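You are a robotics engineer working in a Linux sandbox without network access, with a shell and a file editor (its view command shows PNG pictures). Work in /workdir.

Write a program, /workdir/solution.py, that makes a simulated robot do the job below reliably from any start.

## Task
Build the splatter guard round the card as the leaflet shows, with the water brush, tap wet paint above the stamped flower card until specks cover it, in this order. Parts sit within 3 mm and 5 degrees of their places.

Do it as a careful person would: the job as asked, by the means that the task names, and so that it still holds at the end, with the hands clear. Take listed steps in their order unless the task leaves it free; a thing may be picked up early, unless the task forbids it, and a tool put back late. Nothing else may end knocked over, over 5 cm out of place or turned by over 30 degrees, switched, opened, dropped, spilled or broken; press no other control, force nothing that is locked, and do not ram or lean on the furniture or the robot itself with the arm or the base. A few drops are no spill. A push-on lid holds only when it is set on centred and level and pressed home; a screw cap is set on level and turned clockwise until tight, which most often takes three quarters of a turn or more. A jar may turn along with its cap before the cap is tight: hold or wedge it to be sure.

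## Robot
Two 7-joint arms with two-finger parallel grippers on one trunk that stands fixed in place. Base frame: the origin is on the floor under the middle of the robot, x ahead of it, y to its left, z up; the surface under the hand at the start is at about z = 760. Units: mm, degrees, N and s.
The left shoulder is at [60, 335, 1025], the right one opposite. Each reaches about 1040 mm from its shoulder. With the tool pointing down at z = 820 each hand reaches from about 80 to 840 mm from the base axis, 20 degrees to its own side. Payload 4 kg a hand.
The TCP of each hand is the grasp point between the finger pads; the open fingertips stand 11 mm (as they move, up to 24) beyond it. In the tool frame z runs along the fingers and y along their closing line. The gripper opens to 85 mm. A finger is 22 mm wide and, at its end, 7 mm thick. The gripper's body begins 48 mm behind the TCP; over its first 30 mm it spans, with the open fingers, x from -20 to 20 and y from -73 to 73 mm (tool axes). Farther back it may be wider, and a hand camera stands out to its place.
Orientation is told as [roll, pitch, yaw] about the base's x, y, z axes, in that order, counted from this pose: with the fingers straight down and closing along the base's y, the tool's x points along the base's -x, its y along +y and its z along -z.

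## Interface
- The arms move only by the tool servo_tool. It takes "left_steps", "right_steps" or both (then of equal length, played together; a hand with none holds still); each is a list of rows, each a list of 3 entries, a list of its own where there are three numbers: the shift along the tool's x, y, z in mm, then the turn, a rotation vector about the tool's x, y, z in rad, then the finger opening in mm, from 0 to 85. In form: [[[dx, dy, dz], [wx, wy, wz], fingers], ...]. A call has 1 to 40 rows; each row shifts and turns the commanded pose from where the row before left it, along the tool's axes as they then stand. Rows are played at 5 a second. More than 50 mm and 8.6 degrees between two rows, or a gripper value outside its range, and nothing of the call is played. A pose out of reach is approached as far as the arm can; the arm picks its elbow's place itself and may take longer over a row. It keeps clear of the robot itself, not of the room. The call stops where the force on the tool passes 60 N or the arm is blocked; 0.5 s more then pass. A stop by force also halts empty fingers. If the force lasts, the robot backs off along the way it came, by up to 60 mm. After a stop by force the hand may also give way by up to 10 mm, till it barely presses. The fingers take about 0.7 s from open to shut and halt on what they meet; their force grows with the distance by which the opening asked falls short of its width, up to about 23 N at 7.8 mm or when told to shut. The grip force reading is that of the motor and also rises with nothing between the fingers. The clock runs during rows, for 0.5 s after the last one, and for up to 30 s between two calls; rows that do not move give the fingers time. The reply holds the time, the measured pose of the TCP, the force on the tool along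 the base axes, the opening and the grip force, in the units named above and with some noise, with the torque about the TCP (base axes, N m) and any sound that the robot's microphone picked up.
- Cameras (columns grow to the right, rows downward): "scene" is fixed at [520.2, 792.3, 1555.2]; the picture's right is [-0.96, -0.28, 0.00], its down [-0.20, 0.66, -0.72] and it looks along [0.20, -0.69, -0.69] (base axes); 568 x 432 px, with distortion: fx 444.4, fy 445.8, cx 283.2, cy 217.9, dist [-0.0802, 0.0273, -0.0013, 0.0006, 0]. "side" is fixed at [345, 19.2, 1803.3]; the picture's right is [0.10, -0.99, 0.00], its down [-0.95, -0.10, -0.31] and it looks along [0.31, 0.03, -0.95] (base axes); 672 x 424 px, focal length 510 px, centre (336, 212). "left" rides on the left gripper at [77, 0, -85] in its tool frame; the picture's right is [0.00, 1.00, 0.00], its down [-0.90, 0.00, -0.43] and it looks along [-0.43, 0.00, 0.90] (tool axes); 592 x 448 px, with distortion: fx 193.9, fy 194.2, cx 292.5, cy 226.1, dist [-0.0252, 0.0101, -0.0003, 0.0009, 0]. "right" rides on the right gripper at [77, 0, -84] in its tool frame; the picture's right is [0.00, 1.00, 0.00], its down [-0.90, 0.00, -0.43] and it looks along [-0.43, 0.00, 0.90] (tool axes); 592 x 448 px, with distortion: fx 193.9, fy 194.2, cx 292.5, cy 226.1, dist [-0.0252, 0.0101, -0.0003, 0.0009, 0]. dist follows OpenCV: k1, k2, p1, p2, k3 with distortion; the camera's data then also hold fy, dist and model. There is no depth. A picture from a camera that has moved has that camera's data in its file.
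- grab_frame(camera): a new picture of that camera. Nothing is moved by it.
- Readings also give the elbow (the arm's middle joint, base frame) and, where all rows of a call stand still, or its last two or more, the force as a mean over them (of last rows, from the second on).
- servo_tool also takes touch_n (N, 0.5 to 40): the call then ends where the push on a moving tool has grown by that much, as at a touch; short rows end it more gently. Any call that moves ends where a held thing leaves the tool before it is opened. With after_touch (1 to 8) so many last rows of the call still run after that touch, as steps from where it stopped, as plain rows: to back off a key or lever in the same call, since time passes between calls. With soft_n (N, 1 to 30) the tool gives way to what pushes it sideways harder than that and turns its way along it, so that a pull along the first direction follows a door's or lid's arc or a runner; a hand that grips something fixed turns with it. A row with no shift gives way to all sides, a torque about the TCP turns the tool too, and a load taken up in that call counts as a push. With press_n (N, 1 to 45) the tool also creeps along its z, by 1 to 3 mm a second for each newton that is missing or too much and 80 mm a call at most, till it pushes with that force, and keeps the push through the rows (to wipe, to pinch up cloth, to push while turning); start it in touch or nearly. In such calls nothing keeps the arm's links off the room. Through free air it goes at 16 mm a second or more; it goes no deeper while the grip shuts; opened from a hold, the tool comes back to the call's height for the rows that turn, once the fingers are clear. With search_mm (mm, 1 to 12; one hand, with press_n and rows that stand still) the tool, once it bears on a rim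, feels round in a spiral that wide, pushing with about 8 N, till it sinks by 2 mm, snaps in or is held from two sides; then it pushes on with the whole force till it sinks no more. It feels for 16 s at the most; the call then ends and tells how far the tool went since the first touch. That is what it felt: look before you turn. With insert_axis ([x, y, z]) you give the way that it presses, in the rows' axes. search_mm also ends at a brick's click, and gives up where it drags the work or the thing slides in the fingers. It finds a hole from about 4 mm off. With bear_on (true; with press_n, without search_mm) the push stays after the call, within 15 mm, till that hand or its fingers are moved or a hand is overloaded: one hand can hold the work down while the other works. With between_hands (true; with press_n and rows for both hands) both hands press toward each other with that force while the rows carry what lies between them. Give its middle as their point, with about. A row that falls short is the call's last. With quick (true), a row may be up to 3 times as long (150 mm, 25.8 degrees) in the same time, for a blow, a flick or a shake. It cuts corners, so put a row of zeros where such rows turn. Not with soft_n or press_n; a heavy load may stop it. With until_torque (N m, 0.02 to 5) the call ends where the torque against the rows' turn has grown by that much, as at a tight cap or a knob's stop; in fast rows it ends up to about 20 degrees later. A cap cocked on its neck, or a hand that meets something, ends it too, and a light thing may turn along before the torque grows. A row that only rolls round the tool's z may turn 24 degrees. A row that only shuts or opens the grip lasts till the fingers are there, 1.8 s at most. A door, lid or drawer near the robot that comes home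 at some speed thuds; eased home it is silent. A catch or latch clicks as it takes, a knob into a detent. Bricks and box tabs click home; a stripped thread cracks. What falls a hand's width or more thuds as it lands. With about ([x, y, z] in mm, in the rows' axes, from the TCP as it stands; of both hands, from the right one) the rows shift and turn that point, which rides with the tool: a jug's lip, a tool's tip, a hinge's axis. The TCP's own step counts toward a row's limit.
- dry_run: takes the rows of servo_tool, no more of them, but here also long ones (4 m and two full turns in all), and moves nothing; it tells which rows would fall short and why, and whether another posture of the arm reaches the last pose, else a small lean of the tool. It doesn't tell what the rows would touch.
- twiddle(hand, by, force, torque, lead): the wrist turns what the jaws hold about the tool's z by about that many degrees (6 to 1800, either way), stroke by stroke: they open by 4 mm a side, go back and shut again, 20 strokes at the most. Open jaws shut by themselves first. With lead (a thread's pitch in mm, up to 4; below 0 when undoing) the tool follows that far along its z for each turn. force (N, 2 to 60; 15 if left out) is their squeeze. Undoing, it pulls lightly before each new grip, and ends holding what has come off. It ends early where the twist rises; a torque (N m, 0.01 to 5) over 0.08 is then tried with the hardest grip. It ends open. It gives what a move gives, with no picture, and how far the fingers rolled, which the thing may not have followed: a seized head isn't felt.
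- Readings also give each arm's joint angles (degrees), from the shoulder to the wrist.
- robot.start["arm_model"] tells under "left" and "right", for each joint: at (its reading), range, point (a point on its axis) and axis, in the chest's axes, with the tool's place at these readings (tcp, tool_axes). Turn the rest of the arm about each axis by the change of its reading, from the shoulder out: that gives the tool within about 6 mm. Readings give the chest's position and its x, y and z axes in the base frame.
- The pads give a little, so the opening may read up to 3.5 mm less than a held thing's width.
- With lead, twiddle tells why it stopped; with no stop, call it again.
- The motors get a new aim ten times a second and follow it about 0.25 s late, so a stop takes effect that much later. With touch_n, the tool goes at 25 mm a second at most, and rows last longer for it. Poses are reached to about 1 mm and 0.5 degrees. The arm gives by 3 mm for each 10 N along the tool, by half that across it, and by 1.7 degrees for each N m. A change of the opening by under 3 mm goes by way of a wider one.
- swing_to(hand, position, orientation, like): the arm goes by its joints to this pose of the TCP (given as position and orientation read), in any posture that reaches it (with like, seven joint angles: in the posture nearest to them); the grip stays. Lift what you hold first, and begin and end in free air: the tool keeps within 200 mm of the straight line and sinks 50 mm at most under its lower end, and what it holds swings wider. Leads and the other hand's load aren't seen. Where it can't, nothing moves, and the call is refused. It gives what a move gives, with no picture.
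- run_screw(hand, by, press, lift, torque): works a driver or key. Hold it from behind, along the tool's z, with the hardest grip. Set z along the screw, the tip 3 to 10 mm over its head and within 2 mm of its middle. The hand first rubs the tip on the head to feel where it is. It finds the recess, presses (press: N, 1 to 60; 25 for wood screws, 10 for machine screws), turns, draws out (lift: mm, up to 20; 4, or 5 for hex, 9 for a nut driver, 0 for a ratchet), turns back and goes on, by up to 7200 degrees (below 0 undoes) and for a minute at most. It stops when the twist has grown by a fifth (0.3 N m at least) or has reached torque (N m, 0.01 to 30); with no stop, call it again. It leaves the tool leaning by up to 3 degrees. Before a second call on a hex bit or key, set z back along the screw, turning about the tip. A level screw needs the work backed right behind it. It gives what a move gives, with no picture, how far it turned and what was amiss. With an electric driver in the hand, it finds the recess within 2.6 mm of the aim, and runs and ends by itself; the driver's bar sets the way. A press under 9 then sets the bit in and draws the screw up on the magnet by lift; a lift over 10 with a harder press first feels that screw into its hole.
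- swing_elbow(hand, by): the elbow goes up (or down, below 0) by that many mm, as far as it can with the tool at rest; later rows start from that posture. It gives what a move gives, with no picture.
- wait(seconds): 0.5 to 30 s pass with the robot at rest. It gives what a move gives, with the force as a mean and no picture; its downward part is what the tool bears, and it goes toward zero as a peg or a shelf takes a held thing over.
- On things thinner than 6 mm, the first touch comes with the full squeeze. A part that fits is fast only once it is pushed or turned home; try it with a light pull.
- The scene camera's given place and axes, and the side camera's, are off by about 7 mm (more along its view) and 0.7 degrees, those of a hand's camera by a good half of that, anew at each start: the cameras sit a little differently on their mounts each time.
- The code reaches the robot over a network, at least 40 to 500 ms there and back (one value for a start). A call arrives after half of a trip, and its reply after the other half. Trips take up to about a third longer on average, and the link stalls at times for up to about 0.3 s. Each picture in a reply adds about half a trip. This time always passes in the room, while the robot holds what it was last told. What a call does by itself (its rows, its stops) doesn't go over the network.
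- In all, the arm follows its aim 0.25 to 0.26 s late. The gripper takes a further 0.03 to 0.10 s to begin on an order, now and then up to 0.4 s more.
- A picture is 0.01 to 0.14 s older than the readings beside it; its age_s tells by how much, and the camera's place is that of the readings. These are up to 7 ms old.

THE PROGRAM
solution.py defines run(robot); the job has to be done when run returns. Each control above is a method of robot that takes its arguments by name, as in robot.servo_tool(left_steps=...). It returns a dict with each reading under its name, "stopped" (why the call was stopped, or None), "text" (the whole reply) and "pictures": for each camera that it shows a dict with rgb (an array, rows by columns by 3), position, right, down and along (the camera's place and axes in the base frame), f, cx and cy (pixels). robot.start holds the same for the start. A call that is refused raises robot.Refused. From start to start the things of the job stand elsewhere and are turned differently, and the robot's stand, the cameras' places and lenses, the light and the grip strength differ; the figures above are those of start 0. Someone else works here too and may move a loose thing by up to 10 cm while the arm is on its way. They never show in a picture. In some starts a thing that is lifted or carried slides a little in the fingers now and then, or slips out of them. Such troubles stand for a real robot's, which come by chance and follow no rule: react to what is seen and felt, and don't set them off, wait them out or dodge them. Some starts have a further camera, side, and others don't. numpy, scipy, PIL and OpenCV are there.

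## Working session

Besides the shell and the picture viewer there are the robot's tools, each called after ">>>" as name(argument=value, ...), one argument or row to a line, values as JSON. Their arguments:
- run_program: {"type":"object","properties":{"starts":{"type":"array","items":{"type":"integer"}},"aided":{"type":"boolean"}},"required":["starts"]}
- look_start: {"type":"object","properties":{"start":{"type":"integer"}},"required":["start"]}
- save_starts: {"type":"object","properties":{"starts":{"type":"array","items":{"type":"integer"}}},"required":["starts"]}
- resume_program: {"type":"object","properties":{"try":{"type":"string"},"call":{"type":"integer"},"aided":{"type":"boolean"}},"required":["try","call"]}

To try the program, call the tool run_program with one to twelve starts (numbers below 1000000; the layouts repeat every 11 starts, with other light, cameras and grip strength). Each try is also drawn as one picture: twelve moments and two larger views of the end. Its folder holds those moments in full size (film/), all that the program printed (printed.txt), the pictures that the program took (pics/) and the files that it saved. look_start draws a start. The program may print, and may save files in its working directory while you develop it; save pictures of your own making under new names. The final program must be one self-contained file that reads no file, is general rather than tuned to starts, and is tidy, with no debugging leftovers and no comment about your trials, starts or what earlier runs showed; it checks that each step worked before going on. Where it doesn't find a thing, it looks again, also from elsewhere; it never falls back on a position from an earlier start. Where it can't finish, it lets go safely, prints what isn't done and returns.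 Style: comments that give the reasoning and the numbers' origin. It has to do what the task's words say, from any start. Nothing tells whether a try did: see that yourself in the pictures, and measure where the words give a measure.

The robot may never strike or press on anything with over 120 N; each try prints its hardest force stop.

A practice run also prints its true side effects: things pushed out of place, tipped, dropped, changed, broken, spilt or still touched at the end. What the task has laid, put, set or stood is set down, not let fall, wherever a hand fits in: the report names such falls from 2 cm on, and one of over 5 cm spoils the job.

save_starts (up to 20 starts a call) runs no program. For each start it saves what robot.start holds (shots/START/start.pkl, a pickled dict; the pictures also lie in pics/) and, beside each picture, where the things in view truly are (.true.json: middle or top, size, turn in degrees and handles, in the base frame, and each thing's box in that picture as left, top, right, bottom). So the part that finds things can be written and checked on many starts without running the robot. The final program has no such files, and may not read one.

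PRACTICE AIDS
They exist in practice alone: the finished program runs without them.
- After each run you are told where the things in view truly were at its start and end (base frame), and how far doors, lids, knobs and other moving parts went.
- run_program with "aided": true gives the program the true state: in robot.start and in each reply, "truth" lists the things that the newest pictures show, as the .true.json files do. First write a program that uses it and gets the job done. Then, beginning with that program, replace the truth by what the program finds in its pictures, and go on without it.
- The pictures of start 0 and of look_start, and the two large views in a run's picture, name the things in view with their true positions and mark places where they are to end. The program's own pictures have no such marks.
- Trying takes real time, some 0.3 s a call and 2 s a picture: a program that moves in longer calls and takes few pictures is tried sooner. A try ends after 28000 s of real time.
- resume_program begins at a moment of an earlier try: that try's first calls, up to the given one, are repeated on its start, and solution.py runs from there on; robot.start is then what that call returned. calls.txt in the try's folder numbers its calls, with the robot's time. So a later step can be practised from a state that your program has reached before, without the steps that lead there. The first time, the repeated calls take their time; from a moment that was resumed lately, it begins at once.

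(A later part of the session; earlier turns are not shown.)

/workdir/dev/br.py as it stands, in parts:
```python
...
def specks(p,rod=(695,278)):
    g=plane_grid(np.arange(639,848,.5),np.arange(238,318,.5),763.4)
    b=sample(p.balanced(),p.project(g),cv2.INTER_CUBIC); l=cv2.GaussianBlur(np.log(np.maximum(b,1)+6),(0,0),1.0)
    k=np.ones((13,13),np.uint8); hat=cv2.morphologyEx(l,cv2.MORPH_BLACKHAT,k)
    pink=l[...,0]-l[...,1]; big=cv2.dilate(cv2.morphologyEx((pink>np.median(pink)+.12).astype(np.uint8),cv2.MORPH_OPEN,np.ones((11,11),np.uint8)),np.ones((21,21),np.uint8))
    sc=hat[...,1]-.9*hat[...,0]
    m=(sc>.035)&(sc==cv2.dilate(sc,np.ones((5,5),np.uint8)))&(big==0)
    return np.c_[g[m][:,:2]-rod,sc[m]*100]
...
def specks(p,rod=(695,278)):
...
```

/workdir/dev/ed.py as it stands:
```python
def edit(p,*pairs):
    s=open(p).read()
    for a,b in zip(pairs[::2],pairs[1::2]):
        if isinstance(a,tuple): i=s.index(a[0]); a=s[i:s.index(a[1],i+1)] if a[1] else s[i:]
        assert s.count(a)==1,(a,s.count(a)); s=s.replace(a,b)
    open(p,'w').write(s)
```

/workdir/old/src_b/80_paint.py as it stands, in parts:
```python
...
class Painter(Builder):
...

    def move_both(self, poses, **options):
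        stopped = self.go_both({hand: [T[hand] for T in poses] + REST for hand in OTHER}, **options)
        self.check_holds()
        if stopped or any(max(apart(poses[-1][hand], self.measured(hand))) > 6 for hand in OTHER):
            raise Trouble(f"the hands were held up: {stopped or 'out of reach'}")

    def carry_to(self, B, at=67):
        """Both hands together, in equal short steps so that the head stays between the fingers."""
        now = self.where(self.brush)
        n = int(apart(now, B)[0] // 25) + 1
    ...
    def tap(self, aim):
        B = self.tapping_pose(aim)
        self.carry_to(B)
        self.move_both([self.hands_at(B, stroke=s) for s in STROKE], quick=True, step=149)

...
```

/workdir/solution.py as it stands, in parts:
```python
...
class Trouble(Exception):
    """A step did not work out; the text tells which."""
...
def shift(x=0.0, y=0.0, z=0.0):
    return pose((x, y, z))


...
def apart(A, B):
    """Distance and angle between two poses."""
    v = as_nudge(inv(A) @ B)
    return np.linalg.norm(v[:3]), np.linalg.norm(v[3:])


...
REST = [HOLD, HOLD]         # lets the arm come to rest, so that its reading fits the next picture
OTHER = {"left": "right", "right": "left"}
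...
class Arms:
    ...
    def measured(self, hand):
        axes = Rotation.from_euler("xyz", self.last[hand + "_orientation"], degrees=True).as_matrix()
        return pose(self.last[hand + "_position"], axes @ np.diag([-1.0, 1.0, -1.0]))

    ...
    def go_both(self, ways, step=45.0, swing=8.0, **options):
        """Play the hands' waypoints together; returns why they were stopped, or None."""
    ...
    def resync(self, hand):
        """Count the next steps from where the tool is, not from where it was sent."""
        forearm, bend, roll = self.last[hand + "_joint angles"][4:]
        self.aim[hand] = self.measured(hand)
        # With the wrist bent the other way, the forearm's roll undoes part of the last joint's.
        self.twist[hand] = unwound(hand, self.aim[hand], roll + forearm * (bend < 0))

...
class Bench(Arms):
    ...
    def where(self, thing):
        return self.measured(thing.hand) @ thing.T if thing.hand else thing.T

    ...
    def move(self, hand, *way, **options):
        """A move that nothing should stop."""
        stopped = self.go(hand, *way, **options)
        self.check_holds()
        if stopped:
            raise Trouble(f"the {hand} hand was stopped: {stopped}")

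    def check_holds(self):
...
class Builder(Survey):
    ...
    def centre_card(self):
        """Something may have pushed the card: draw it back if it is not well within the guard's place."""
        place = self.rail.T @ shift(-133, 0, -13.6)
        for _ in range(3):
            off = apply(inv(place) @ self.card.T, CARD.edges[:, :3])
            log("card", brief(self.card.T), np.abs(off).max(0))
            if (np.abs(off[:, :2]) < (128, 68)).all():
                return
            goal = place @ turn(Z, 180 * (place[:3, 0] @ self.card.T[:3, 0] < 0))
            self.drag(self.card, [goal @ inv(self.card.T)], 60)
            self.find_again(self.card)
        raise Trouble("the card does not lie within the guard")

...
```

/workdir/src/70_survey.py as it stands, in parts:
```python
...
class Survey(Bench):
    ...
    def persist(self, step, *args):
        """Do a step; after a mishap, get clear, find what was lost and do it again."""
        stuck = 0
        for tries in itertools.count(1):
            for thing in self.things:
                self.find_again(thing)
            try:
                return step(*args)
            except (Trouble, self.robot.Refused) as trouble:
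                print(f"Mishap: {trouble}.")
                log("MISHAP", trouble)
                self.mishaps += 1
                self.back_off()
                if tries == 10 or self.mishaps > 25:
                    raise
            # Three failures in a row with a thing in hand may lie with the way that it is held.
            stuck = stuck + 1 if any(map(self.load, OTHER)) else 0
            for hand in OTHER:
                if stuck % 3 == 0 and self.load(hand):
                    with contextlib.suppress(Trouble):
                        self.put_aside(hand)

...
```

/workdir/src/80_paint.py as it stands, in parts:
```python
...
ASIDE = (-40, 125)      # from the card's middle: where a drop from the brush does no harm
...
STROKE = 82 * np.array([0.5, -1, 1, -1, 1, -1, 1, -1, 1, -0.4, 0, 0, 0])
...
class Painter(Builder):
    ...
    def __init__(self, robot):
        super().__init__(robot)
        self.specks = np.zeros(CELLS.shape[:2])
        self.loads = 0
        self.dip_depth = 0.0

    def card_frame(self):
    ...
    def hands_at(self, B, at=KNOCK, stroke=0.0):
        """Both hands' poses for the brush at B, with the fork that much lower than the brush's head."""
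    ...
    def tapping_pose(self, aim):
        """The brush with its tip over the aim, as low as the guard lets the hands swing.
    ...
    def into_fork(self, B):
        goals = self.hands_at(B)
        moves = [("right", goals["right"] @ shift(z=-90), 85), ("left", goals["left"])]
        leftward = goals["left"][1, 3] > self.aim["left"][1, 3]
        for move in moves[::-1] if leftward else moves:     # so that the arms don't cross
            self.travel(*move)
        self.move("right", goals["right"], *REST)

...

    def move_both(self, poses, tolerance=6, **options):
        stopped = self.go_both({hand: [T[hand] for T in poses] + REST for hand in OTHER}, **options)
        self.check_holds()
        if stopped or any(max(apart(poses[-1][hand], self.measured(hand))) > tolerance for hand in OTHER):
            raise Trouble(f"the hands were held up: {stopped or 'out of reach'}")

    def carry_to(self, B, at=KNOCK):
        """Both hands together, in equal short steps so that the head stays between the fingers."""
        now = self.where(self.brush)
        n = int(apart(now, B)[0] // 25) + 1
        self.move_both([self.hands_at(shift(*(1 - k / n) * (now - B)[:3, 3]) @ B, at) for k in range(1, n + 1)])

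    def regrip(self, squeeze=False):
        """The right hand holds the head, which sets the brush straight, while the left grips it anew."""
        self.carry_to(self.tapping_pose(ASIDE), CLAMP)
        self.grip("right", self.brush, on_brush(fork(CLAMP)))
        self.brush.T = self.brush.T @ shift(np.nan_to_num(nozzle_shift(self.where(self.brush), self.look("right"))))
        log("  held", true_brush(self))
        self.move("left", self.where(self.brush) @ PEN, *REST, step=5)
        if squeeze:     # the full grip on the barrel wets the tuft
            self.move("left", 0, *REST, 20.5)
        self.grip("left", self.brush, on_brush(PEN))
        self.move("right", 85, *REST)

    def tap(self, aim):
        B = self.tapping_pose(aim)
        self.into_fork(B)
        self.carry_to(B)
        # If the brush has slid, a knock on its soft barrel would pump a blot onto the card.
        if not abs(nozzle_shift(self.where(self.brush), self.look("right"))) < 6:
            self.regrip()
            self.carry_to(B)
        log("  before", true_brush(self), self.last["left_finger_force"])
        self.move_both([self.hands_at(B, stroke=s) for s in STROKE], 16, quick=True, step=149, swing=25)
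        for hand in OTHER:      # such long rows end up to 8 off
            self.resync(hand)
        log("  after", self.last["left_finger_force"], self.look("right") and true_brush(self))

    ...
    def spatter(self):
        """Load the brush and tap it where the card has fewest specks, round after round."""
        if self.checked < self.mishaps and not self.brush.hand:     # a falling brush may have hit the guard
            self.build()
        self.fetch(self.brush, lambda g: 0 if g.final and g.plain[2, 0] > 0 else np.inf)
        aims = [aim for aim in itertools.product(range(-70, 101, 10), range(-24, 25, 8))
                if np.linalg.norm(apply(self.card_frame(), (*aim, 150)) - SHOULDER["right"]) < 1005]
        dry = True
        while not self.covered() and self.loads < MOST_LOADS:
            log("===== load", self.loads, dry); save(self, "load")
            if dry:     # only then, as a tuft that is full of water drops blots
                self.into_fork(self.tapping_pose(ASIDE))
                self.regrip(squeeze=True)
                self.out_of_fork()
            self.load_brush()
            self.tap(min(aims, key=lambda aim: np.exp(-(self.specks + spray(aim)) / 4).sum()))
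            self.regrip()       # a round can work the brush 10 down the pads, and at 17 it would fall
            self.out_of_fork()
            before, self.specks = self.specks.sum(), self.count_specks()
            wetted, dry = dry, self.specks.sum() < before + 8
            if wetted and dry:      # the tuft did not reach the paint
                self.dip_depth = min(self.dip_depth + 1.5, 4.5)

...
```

View /workdir/view/a.png

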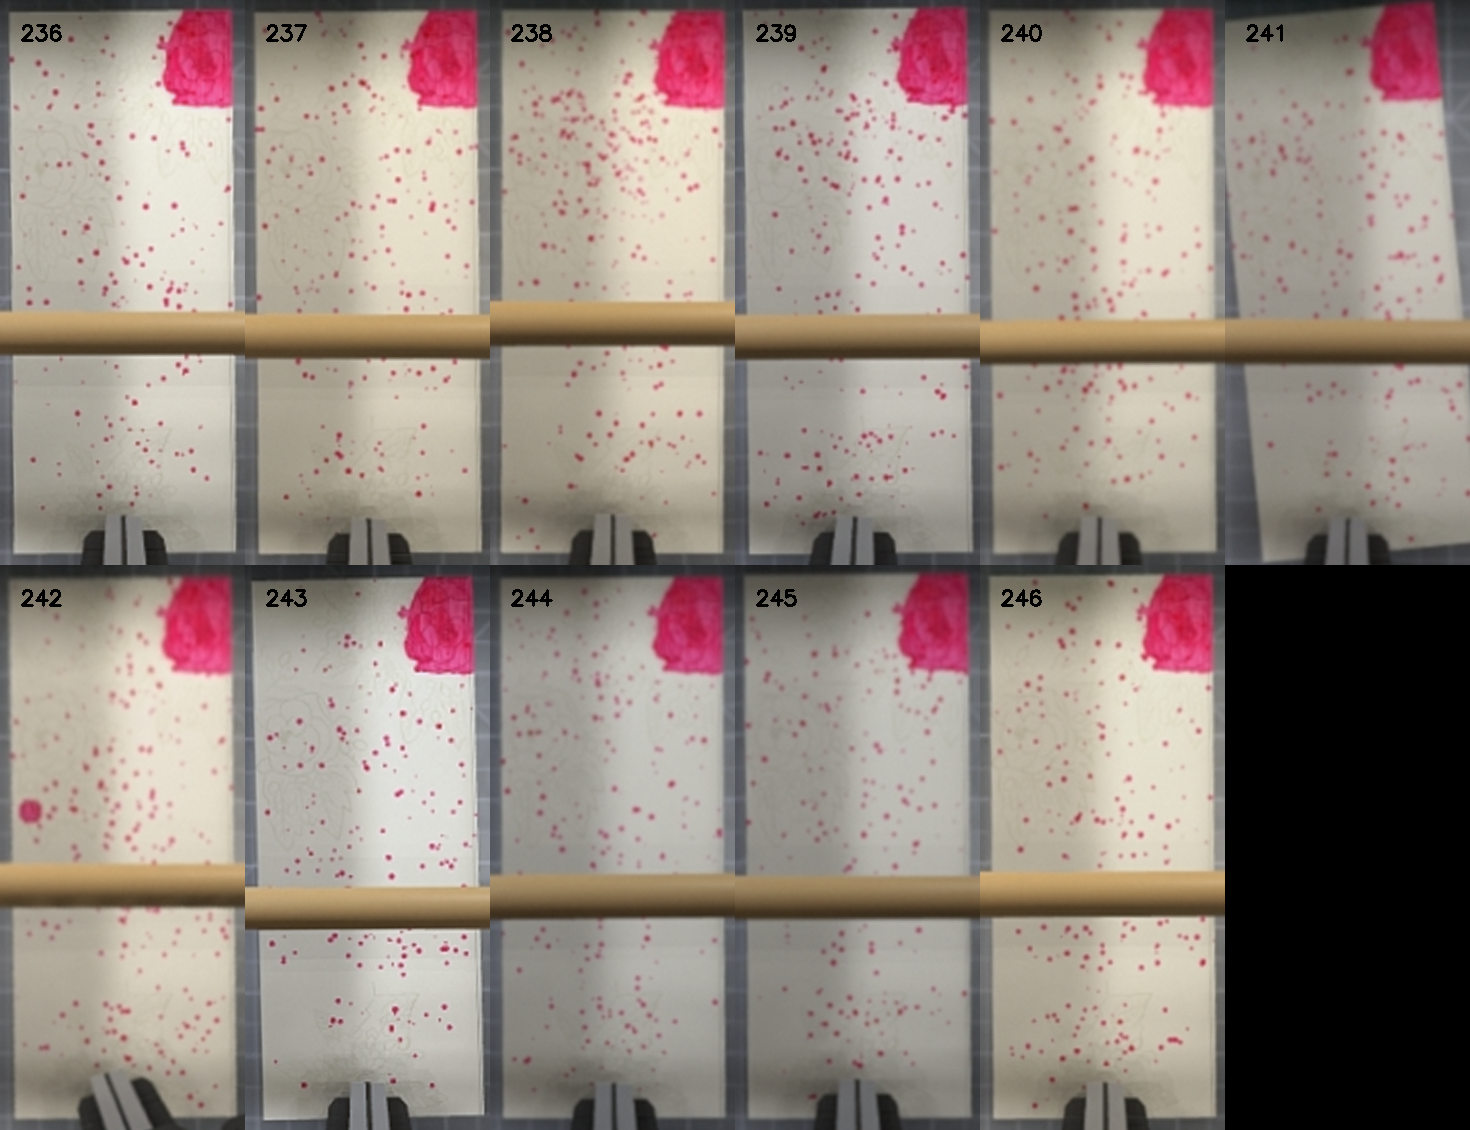

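```bash
cd /workdir; grep -E '===== load|MISHAP|specks|tap pose|nozzle|pinch' runs/083_start242/log.txt | cut -c1-90 | tr '\n' ';' | sed 's/===== /\n/g; s/  */ /g; s/tap pose (-40, 125) 130;//g'; echo; python3 - <<'E'
import glob,cv2,numpy as np
ims=[]
for r in ('083_start242','080_start226'):
    row=[]
    for f in sorted(glob.glob(f'/workdir/runs/{r}/card*.png')):
        im=cv2.imread(f)[30:-30,90:-90].copy(); cv2.putText(im,f[-7:-4],(20,40),0,0.7,(0,0,0),2); row.append(im)
    while len(row)<6: row.append(row[0]*0)
    ims.append(np.hstack(row[:6]))
cv2.imwrite('/workdir/view/a.png',cv2.resize(np.vstack(ims),None,fx=.7,fy=.7,interpolation=cv2.INTER_AREA))
E
grep -E '===== load|MISHAP|specks|tap pose|nozzle|pinch|before|after' runs/080_start226/log.txt | cut -c1-60 | tr '\n' ';' | sed 's/===== /\n/g; s/  */ /g; s/tap pose (-40, 125) 130;//g'
```

```text
MISHAP the brace is not where it was;MISHAP no hand can get at the brace; pinch right 11.4 12.1 12.6; pinch left 11.4 5.3 13.1;
load 0 True;   pinch right 11.4 13.2 12.0; nozzle 1.5 1.24; pinch left 11.4 6.2 13.0; tap pose (10, 0) 160; nozzle 0.0 1.34; MISHAP the hands were held up: out of reach;
load 1 True;   pinch right 11.4 3.6 12.1; nozzle 1.5 1.54; pinch left 11.4 4.6 13.3; tap pose (10, 0) 160; nozzle 0.5 1.26;  pinch right 11.4 5.4 12.3; nozzle 1.5 1.3; pinch left 11.4 4.0 13.4; pinch left 11.1 6.0 13.4; specks 33 new 33 mid [12. -6.] sd [43. 21.] cells [[0, 3, 1, 5, 1, 0], [0, 2, 0, 7, 2, 3;
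load 2 False; tap pose (-40, 0) 140; nozzle -0.5 1.27;  pinch right 11.1 6.7 12.5; nozzle 3.0 1.4; pinch left 11.1 6.6 13.3; pinch left 11.32 4.2 13.3; specks 67 new 35 mid [-30. 0.] sd [47. 20.] cells [[0, 5, 6, 5, 3, 0], [2, 7, 3, 10, 5;
load 3 False; tap pose (80, 8) 140; nozzle 4.0 1.53;  pinch right 11.32 6.5 12.8; nozzle 1.0 1.3; pinch left 11.32 6.7 13.4; pinch left 11.56 3.9 13.4; pinch left 11.24 6.1 13.4; specks 80 new 20 mid [56. 4.] sd [47. 16.] cells [[0, 5, 5, 6, 4, 0], [4, 7, 1, 9, 9, 8;
load 4 False; tap pose (-50, -16) 130; nozzle 0.0 1.07;  pinch right 11.24 6.6 12.2; nozzle 3.0 1.39; pinch left 11.24 8.9 13.3; pinch left 11.8 3.4 13.3; pinch left 11.38 6.2 13.3; specks 101 new 21 mid [-72. -25.] sd [34. 21.] cells [[8, 10, 6, 5, 4, 0], [5, 8, 1, 10,;
load 5 False; tap pose (40, 0) 155; nozzle 0.5 0.98; MISHAP the hands were held up: out of reach;
load 6 True;   pinch right 11.38 5.1 12.1; nozzle 1.5 1.41; pinch left 11.38 3.5 13.1; pinch left 10.98 7.5 13.1; pinch left 11.38 4.0 13.1; tap pose (40, 0) 155; nozzle 0.0 1.5;  pinch right 11.38 7.2 12.8; nozzle 4.0 1.41; pinch left 11.38 3.7 13.1; pinch left 11.02 6.3 13.1; specks 126 new 27 mid [22. 5.] sd [36. 18.] cells [[10, 10, 6, 6, 7, 0], [4, 8, 2, 18, ; pinch right 11.02 8.6 12.4;
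 pinch right 11.4 9.1 13.1; pinch left 11.4 7.3 13.2; pinch left 11.76 3.6 13.2; pinch left 11.38 5.5 13.2;
load 0 True;   pinch right 11.38 10.8 11.9; nozzle 1.5 1.6; pinch left 11.38 7.5 13.0; pinch left 11.78 26.8 13.0; pinch left 11.8 3.1 13.0; pinch left 11.32 4.9 13.0; tap pose (10, 0) 170; nozzle 0.5 1.74; before 5.1; after 8.0 ;  pinch right 11.32 9.1 12.7; nozzle 4.5 1.51; pinch left 11.32 8.1 13.2; pinch left 11.8 3.4 13.2; pinch left 11.38 7.6 13.2; pinch left 11.8 4.1 13.2; specks 24 new 24 mid [-2. -1.] sd [26. 26.] cells [[0, 2, ;
load 1 False; tap pose (80, 0) 150; nozzle -0.5 1.74; before 3.7; after 4.0 ;  pinch right 11.8 7.9 13.4; nozzle 3.0 1.75; pinch left 11.8 2.7 13.2; pinch left 11.24 7.7 13.2; pinch left 11.68 6.1 13.2; specks 55 new 31 mid [54. 7.] sd [17. 16.] cells [[0, 2, ;
load 2 False; tap pose (-50, 0) 130; nozzle 0.5 1.56; before 5.9; after 6.0 ;  pinch right 11.68 4.8 12.8; nozzle 3.5 1.47; pinch left 11.68 6.0 13.2; specks 86 new 31 mid [-68. 4.] sd [37. 21.] cells [[4, 6;
load 3 False; tap pose (40, -8) 170; nozzle -1.0 1.57; before 5.3; after 5.7 ;  pinch right 11.68 6.1 13.2; nozzle 4.5 1.44; pinch left 11.68 6.2 12.9; specks 117 new 36 mid [20. -1.] sd [31. 19.] cells [[5, 6,;
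load 4 False; tap pose (-30, 8) 160; nozzle 0.0 1.62; before 5.9; after 5.8 ;  pinch right 11.68 6.9 13.2; nozzle 4.5 1.62; pinch left 11.68 5.7 13.3; specks 137 new 22 mid [ 10. -10.] sd [58. 15.] cells [[4, ; pinch right 11.68 7.8 13.4;
```

View /workdir/view/a.png

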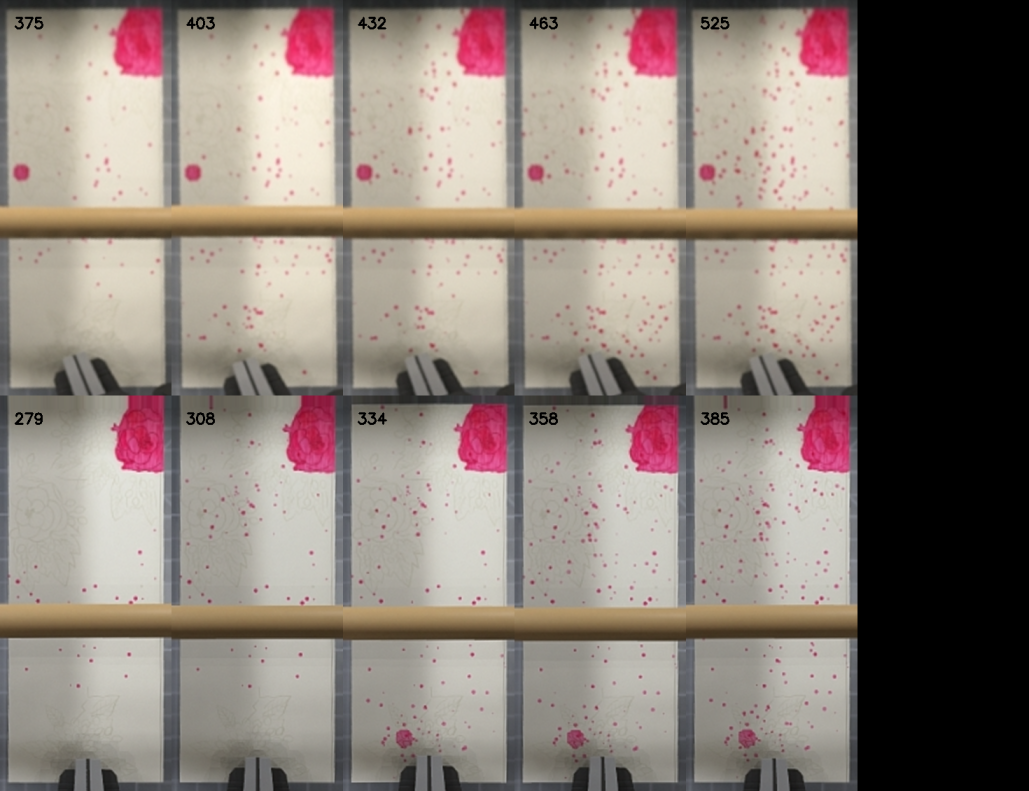

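```bash
cd /workdir; for s in 238 242; do grep -A4 "quick" runs/083_start$s/log.txt | grep -E '^#[0-9]+ t' | sed 's/F\[[^]]*\]//g' | cut -c1-230; echo; done; sed -n 120,156p src/50_arms.py; grep -E 'MISHAP|^drag|^plan|  found|^search|tumbled|=====' runs/083_start244/log.txt | sed -n '22,62p' | cut -c1-200
```

```text
#312 t574.0  L15 [628.0, 279.6, 957.1]  w13.1 q[-46, 53, -29, 108, -84, 56, 140] e1281 R15 [680.5, 210.7, 940.3]  w85.2 q[78, 75, 72, 92, -160, 45, -2] e1124 {'quick': 1.0}  
#314 t576.4  L8 [577.4, 408.7, 916.1]  w13.1 q[-57, 58, -21, 101, -68, 68, 137] e1248 R8 [629.6, 344.5, 900.4]  w85.2 q[85, 81, 69, 74, -166, 24, -4] e1083   
#340 t623.2  L15 [693.3, 283.4, 927.5]  w13.2 q[-42, 61, -31, 95, -80, 53, 134] e1232 R15 [752.6, 211.5, 913.7]  w85.2 q[14, 73, -50, 75, -14, -36, -44] e1155 {'quick': 1.0}  
#342 t625.7  L9 [579.5, 405.7, 915.8]  w13.2 q[-59, 59, -24, 101, -67, 66, 135] e1245 R9 [628.6, 343.6, 904.6]  w85.2 q[33, 74, -48, 72, -26, -49, -40] e1146   
#370 t674.0  L15 [566.0, 278.8, 913.1]  w13.4 q[-52, 58, -31, 118, -85, 53, 154] e1250 R15 [625.0, 210.7, 900.0]  w84.8 q[14, 75, -60, 97, -15, -60, -38] e1140 {'quick': 1.0}  
#372 t676.3  L8 [579.7, 409.4, 918.7]  w13.4 q[-59, 58, -24, 100, -66, 66, 134] e1249 R8 [625.5, 345.6, 901.8]  w84.8 q[30, 79, -59, 72, -23, -53, -31] e1112   
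#398 t722.2  L15 [697.0, 277.5, 938.3]  w13.5 q[-43, 61, -34, 94, -77, 50, 131] e1234 R15 [755.2, 204.1, 923.2]  w85.0 q[8, 81, -68, 76, -18, -39, -21] e1097 {'quick': 1.0}  
#400 t724.9  L10 [576.7, 402.2, 912.9]  w13.5 q[-61, 60, -28, 102, -65, 63, 136] e1234 R10 [626.3, 343.3, 899.4]  w85.0 q[28, 84, -69, 72, -20, -55, -23] e1074   
#426 t770.0  L15 [565.5, 285.3, 911.9]  w13.0 q[-56, 60, -34, 117, -82, 50, 153] e1235 R15 [626.6, 211.4, 902.7]  w85.2 q[11, 80, -68, 96, -14, -62, -29] e1100 {'quick': 1.0}  
#428 t772.1  L7 [579.2, 403.8, 919.4]  w13.0 R7 [626.7, 344.5, 901.9]  w85.2   
#458 t823.2  L15 [569.3, 292.3, 915.1]  w13.4 q[-57, 60, -36, 116, -80, 50, 151] e1237 R15 [623.5, 217.5, 902.9]  w85.1 q[12, 82, -70, 96, -14, -63, -26] e1089 {'quick': 1.0}  
#460 t825.3  L7 [574.2, 405.1, 919.2]  w13.4 R7 [625.3, 345.2, 898.2]  w85.1   
#486 t871.0  L15 [700.4, 287.1, 926.1]  w13.4 q[-47, 65, -39, 93, -72, 46, 130] e1207 R15 [754.4, 210.7, 914.2]  w85.3 q[8, 86, -75, 75, -17, -41, -14] e1064 {'quick': 1.0}  
#488 t873.5  L9 [575.2, 401.8, 919.2]  w13.4 q[-65, 61, -34, 102, -61, 58, 132] e1232 R9 [629.3, 348.0, 899.8]  w85.3 q[28, 88, -76, 71, -17, -57, -17] e1047   
#516 t937.9  L15 [700.4, 282.7, 926.9]  w13.2 q[-48, 66, -43, 93, -70, 43, 129] e1199 R15 [755.9, 209.1, 919.3]  w85.0 q[15, 71, -47, 75, -14, -35, -47] e1168 {'quick': 1.0}  
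#518 t940.6  L10 [574.7, 403.9, 921.7]  w13.2 q[-67, 62, -37, 102, -58, 56, 130] e1227 R10 [624.9, 346.0, 896.8]  w85.0 q[35, 73, -46, 72, -26, -49, -43] e1150   
#549 t1002.2  L15 [689.8, 285.8, 930.1]  w13.1 q[-52, 68, -48, 95, -66, 39, 128] e1187 R15 [753.6, 213.9, 914.3]  w85.2 q[16, 71, -45, 75, -13, -34, -49] e1168 {'quick': 1.0}  
#551 t1004.8  L9 [579.0, 406.8, 911.2]  w13.1 q[-69, 66, -41, 100, -55, 54, 128] e1203 R9 [627.5, 343.6, 901.1]  w85.2 q[35, 72, -44, 72, -27, -48, -43] e1158   

#325 t683.5  L15 [676.3, 381.7, 946.5]  w13.0 q[-56, 64, -40, 86, -58, 55, 118] e1210 R15 [737.8, 308.8, 930.0]  w85.3 q[22, 86, -77, 60, -23, -42, -8] e1059 {'quick': 1.0}  
#327 t686.0  L8 [631.8, 512.0, 914.5]  w13.0 q[-64, 70, -34, 74, -49, 71, 114] e1175 R8 [673.5, 447.0, 899.5]  w85.3 q[45, 91, -76, 32, -27, -38, -5] e1023   
#354 t753.8  L15 [674.7, 383.3, 945.0]  w13.3 q[-57, 65, -41, 87, -57, 54, 118] e1206 R15 [735.5, 314.5, 929.4]  w85.3 q[39, 67, -18, 60, -28, -26, -61] e1189 {'quick': 1.0}  
#356 t756.4  L8 [634.8, 507.0, 915.7]  w13.3 q[-64, 70, -35, 74, -48, 70, 112] e1171 R8 [681.6, 441.7, 900.8]  w85.3 q[54, 80, -10, 33, -66, -22, -32] e1103   
#383 t807.9  L15 [630.5, 381.5, 927.7]  w13.4 q[-61, 64, -40, 94, -58, 54, 124] e1211 R15 [685.9, 312.7, 908.2]  w85.3 q[24, 82, -66, 69, -21, -48, -23] e1088 {'quick': 1.0}  
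#385 t810.5  L8 [628.9, 508.9, 913.0]  w13.4 q[-64, 69, -34, 75, -48, 71, 114] e1177 R8 [679.6, 445.2, 902.3]  w85.3 q[46, 89, -66, 31, -34, -35, -8] e1039   
#411 t860.1  L15 [747.1, 391.7, 930.3]  w13.3 q[-50, 71, -40, 70, -53, 57, 109] e1161 R15 [805.3, 320.0, 911.4]  w85.3 q[27, 90, -75, 38, -29, -27, 0] e1036 {'quick': 1.0}  
#413 t862.8  L9 [631.6, 507.8, 910.5]  w13.3 q[-64, 71, -36, 74, -47, 70, 113] e1169 R9 [678.4, 443.2, 900.1]  w85.3 q[44, 91, -76, 32, -26, -38, -5] e1022   
#440 t913.8  L15 [615.7, 364.8, 914.9]  w13.4 q[-62, 66, -42, 99, -59, 50, 129] e1203 R15 [675.4, 296.2, 899.1]  w84.9 q[20, 91, -82, 74, -14, -55, -11] e1021 {'quick': 1.0}  
#442 t916.4  L8 [629.2, 512.2, 916.3]  w13.4 q[-64, 69, -34, 74, -48, 71, 113] e1176 R8 [679.8, 446.1, 899.5]  w84.9 q[45, 93, -83, 30, -23, -37, -1] e1009   
#472 t971.7  L15 [711.8, 380.7, 937.4]  w13.3 q[-53, 68, -42, 80, -54, 54, 114] e1185 R15 [766.6, 309.5, 926.1]  w85.3 q[28, 77, -48, 53, -30, -29, -30] e1126 {'quick': 1.0}  
#474 t974.5  L9 [623.7, 514.8, 921.1]  w13.3 q[-65, 70, -35, 74, -47, 71, 113] e1174 R9 [676.5, 447.9, 899.1]  w85.3 q[48, 85, -47, 30, -45, -32, -16] e1062   
#505 t1043.7  L15 [709.3, 386.8, 941.1]  w13.1 q[-54, 68, -43, 79, -52, 54, 112] e1185 R15 [766.7, 310.8, 927.1]  w84.6 q[37, 70, -18, 54, -27, -21, -61] e1172 {'quick': 1.0}  
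#507 t1046.2  L8 [631.6, 508.6, 913.0]  w13.1 q[-66, 71, -38, 74, -45, 68, 112] e1164 R8 [676.6, 446.2, 900.0]  w84.6 q[56, 80, -4, 32, -71, -20, -33] e1102   

        """Count the next steps from where the tool is, not from where it was sent."""
        forearm, bend, roll = self.last[hand + "_joint angles"][4:]
        self.aim[hand] = self.measured(hand)
        # With the wrist bent the other way, the forearm's roll undoes part of the last joint's.
        self.twist[hand] = unwound(hand, self.aim[hand], roll + forearm * (bend < 0))

    def touch(self, hand, by, newtons, speed=6.0):
        """Move until something pushes back; a stop comes 0.25 s late, so the speed sets the overshoot."""
        start = self.aim[hand]
        stopped = self.go(hand, shift(*by) @ start, step=speed / 5, touch_n=newtons)
        if stopped:     # the robot leaves its aim on the line, as far along as the tool got
            self.aim[hand] = shift(*(unit(by) * (unit(by) @ (self.measured(hand) - start)[:3, 3]))) @ start
        return stopped is not None

    def raise_elbow(self, hand, by=150):
        with contextlib.suppress(self.robot.Refused):
            self.last = self.robot.swing_elbow(hand=hand, by=by)
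            self.resync(hand)

    def untangle(self, hand):
        """Swing an arm that is far from its usual posture back into it; returns whether it could."""
        if np.abs(np.subtract(self.last[hand + "_joint angles"], USUAL_POSTURE))[:6].max() > 45:
            try:
                self.last = self.robot.swing_to(hand=hand, position=list(self.last[hand + "_position"]),
                                                orientation=list(self.last[hand + "_orientation"]), like=USUAL_POSTURE)
            except self.robot.Refused:
                return False
            self.resync(hand)
        return True

    def look(self, hand):
        data = self.robot.grab_frame(camera=hand)["pictures"][hand]
        hands = [(self.measured(hand), finger_boxes(self.opening(hand))),
                 (self.measured(OTHER[hand]), hand_boxes(self.opening(OTHER[hand]), 4))]
        return Picture(data, self.eyes[hand], self.opening(hand), hands, self.measured(hand) @ CAMERA)


  found 0.88 [ 618.5 -405.2  764.5] rpy[  0.   -0.1 169. ] ('TRUE', [])
search post 0.83 [ 604.4 -243.1  783. ] rpy[-56.5  89.8 171. ]
  found 0.83 [ 604.4 -243.1  783. ] rpy[-56.5  89.8 171. ] ('TRUE', [])
search post 0.86 [ 471.8 -249.9  778.2] rpy[ 91.2  68.4 -62.2]
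  found 0.86 [ 471.8 -249.9  778.2] rpy[ 91.2  68.4 -62.2] ('TRUE', [])
===== left post
plan post 3.19 [('[-15.9   0.   -8.8] rpy[180.  60. 180.]', 44), ('[14.4 -0.  26.4] rpy[180. -45. 180.]', 44)]
MISHAP the post left the right hand
search board 0.72 [ 619.8 -193.   768.1] rpy[ 0.1  0.2 -0.5]
  found 0.72 [ 619.8 -193.   768.1] rpy[ 0.1  0.2 -0.5] ('TRUE', [])
search post 0.79 [ 640.6 -201.   788.6] rpy[-179.7   77.4   14.5]
tumbled post 0.79 [ 640.6 -201.   788.6] rpy[-179.8   77.2   14.4]
  found 0.79 [ 640.6 -201.   788.6] rpy[-179.8   77.2   14.4] ('TRUE', [])
===== left post
plan post 2.48 [('[-15.9   0.    6.2] rpy[180. -60.   0.]', 35)]
MISHAP the post left the left hand
search board 0.69 [ 619.9 -192.8  768.5] rpy[ 0.1  0.2 -0.5]
  found 0.69 [ 619.9 -192.8  768.5] rpy[ 0.1  0.2 -0.5] ('TRUE', [])
search post 0.84 [ 488.2 -209.2  779.5] rpy[136.   78.7   0.8]
  found 0.84 [ 488.2 -209.2  779.5] rpy[136.   78.7   0.8] ('TRUE', [])
===== left post
drag post right [ 639.3 -207.4  826.9] rpy[180.    0.  -75.6] [ 589.3 -256.4  826.9] rpy[180.    0.  -75.6]
MISHAP no hand can get at the post
search board 0.72 [ 620.  -193.2  768.2] rpy[ 0.1  0.1 -0.4]
  found 0.72 [ 620.  -193.2  768.2] rpy[ 0.1  0.1 -0.4] ('TRUE', [])
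search post 0.8 [ 638.1 -204.4  788.2] rpy[-178.4   77.9   15.6]
  found 0.8 [ 638.1 -204.4  788.2] rpy[-178.4   77.9   15.6] ('TRUE', [])
===== left post
plan post 1.75 [('[-15.9   0.   21.2] rpy[180. -60.   0.]', 44)]
===== right post
drag post right [ 637.  -210.8  826.7] rpy[180.    0.  -74.4] [ 588.1 -260.9  826.7] rpy[180.    0.  -74.4]
MISHAP no hand can get at the post
search board 0.76 [ 619.9 -193.3  768.1] rpy[ 0.1  0.1 -0.4]
  found 0.76 [ 619.9 -193.3  768.1] rpy[ 0.1  0.1 -0.4] ('TRUE', [])
search post 0.74 [ 637.9 -208.2  783.9] rpy[-171.6   86.8   18.7]
tumbled post 0.74 [ 637.9 -208.2  783.9] rpy[-171.6   86.8   18.7]
  found 0.74 [ 637.9 -208.2  783.9] rpy[-171.6   86.8   18.7] ('TRUE', [])
===== right post
drag post right [ 632.2 -211.2  818.3] rpy[180.    0.  -71.3] [ 565.9 -233.6  818.3] rpy[180.    0.  -71.3]
MISHAP no hand can get at the post
search board 0.76 [ 620.  -193.5  768.1] rpy[ 0.   0.  -0.5]
```

```bash
cd /workdir; python3 - <<'E'
exec(open('dev/ed.py').read())
edit('src/80_paint.py',
'''    def move_both(self, poses, tolerance=6, **options):
        stopped = self.go_both({hand: [T[hand] for T in poses] + REST for hand in OTHER}, **options)
        self.check_holds()
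        if stopped or any(max(apart(poses[-1][hand], self.measured(hand))) > tolerance for hand in OTHER):
            raise Trouble(f"the hands were held up: {stopped or 'out of reach'}")
''','''    def move_both(self, poses, **options):
        """Returns how far from their last poses the hands end."""
        stopped = self.go_both({hand: [T[hand] for T in poses] + REST for hand in OTHER}, **options)
        self.check_holds()
        off = max(max(apart(poses[-1][hand], self.measured(hand))) for hand in OTHER)
        if stopped or off > 16:
            raise Trouble(f"the hands were held up: {stopped or 'out of reach'}")
        return off
''',
'''        now = self.where(self.brush)
        n = int(apart(now, B)[0] // 25) + 1
        self.move_both([self.hands_at(shift(*(1 - k / n) * (now - B)[:3, 3]) @ B, at) for k in range(1, n + 1)])
''','''        for _ in range(3):
            back = (self.where(self.brush) - B)[:3, 3]
            shares = np.linspace(1, 0, int(np.linalg.norm(back) // 25) + 2)[1:]
            if self.move_both([self.hands_at(shift(*share * back) @ B, at) for share in shares]) < 6:
                return
            for hand in OTHER:
                self.resync(hand)
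        raise Trouble("the hands do not reach")
''',
'''for s in STROKE], 16, quick=True''','''for s in STROKE], quick=True''',
'''        self.dip_depth = 0.0
''','''        self.dry = True
        self.dip_depth = 0.0
''',
'''        dry = True
        while''','''        while''',
'''self.loads, dry); save''','''self.loads, self.dry); save''',
'''            if dry:     # only then, as a tuft that is full of water drops blots
                self.into_fork(self.tapping_pose(ASIDE))
                self.regrip(squeeze=True)
''','''            wetted = self.dry
            if self.dry:        # only then, as a tuft that is full of water drops blots
                self.into_fork(self.tapping_pose(ASIDE))
                self.regrip(squeeze=True)
''',
'''            self.move("left", 0, *REST, 20.5)
''','''            self.move("left", 0, *REST, 20.5)
            self.dry = False
''',
'''            wetted, dry = dry, self.specks.sum() < before + 8
            if wetted and dry:      # the''','''            self.dry = self.specks.sum() < before + 8
            if wetted and self.dry:     # the''')
edit('src/70_survey.py','tries == 10 or self.mishaps > 25','tries == 12 or self.mishaps > 30')
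E
sh dev/mk.sh dev/main_f.py; python3 dev/lint.py | grep -v unused; cat dev/final.py; python3 dev/final.py; python3 dev/lint.py; awk 'length>120' solution.py; grep -nE '\blog\(|save\(|true_|truth|pickle|open\(' solution.py | grep -v 'np.log'; sed -n 1,60p solution.py
```

```text
unknown self attrs {'HEADINGS'}
import glob,re,subprocess
s=''.join(open(f).read().strip('\n')+'\n\n\n' for f in sorted(glob.glob('/workdir/src/[0-9]*.py')))
s='\n'.join(l for l in s.split('\n') if not re.match(r'\s*(log|log_specks|save)\(',l)).strip('\n')+'\n'
assert not re.search(r'(?<![\w.])(log|save|brief|true_\w+|traceback)\(',s)
open('/workdir/solution.py','w').write(s); compile(s,'solution.py','exec'); print(len(s.split('\n')),'lines; widest',max(map(len,s.split('\n'))))
2274 lines; widest 120
unused globals []
unused attrs []
unknown self attrs {'HEADINGS'}
"""Build the splatter guard round the card, then spatter the card with the water brush.

1. Survey. The hand cameras calibrate themselves on marks on the table. Each
   thing is then found by laying a model of its edges over their pictures.
2. Guard. In the leaflet's order: two posts, the back panel, two side panels,
   the brace and the rod. Each part is measured again in the fingers, felt into
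   its joint, and looked at in its place before the next one is fetched.
3. Paint. The left hand squeezes the brush wet, loads it in the palette and
   taps it on the right hand's fingers above the card, until a close look shows
   specks all over the card. The brush is laid back and the guard looked over.

A step that does not work out raises Trouble. The hands then get clear, what is
lost is looked for, and the step is done again. The sizes of the things are
fixed here; where they stand comes from the pictures of this run alone.
"""

import collections
import contextlib
import functools
import itertools

import cv2
import numpy as np
from scipy import ndimage, optimize
from scipy.spatial.transform import Rotation

# ---------------------------------------------------------------- geometry
# Lengths are mm, angles degrees, poses 4 x 4 matrices in the base frame.

X, Y, Z = np.eye(3)


class Trouble(Exception):
    """A step did not work out; the text tells which."""


def first(items):
    return items[0]


def unit(v):
    v = np.asarray(v, float)
    return v / np.maximum(np.linalg.norm(v, axis=-1, keepdims=True), 1e-12)


def pose(place=(0, 0, 0), axes=None):
    T = np.eye(4)
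    T[:3, 3] = place
    if axes is not None:
        T[:3, :3] = axes
    return T


def shift(x=0.0, y=0.0, z=0.0):
    return pose((x, y, z))


def turn(axis, degrees):
    return pose(axes=Rotation.from_rotvec(unit(axis) * np.radians(degrees)).as_matrix())
```

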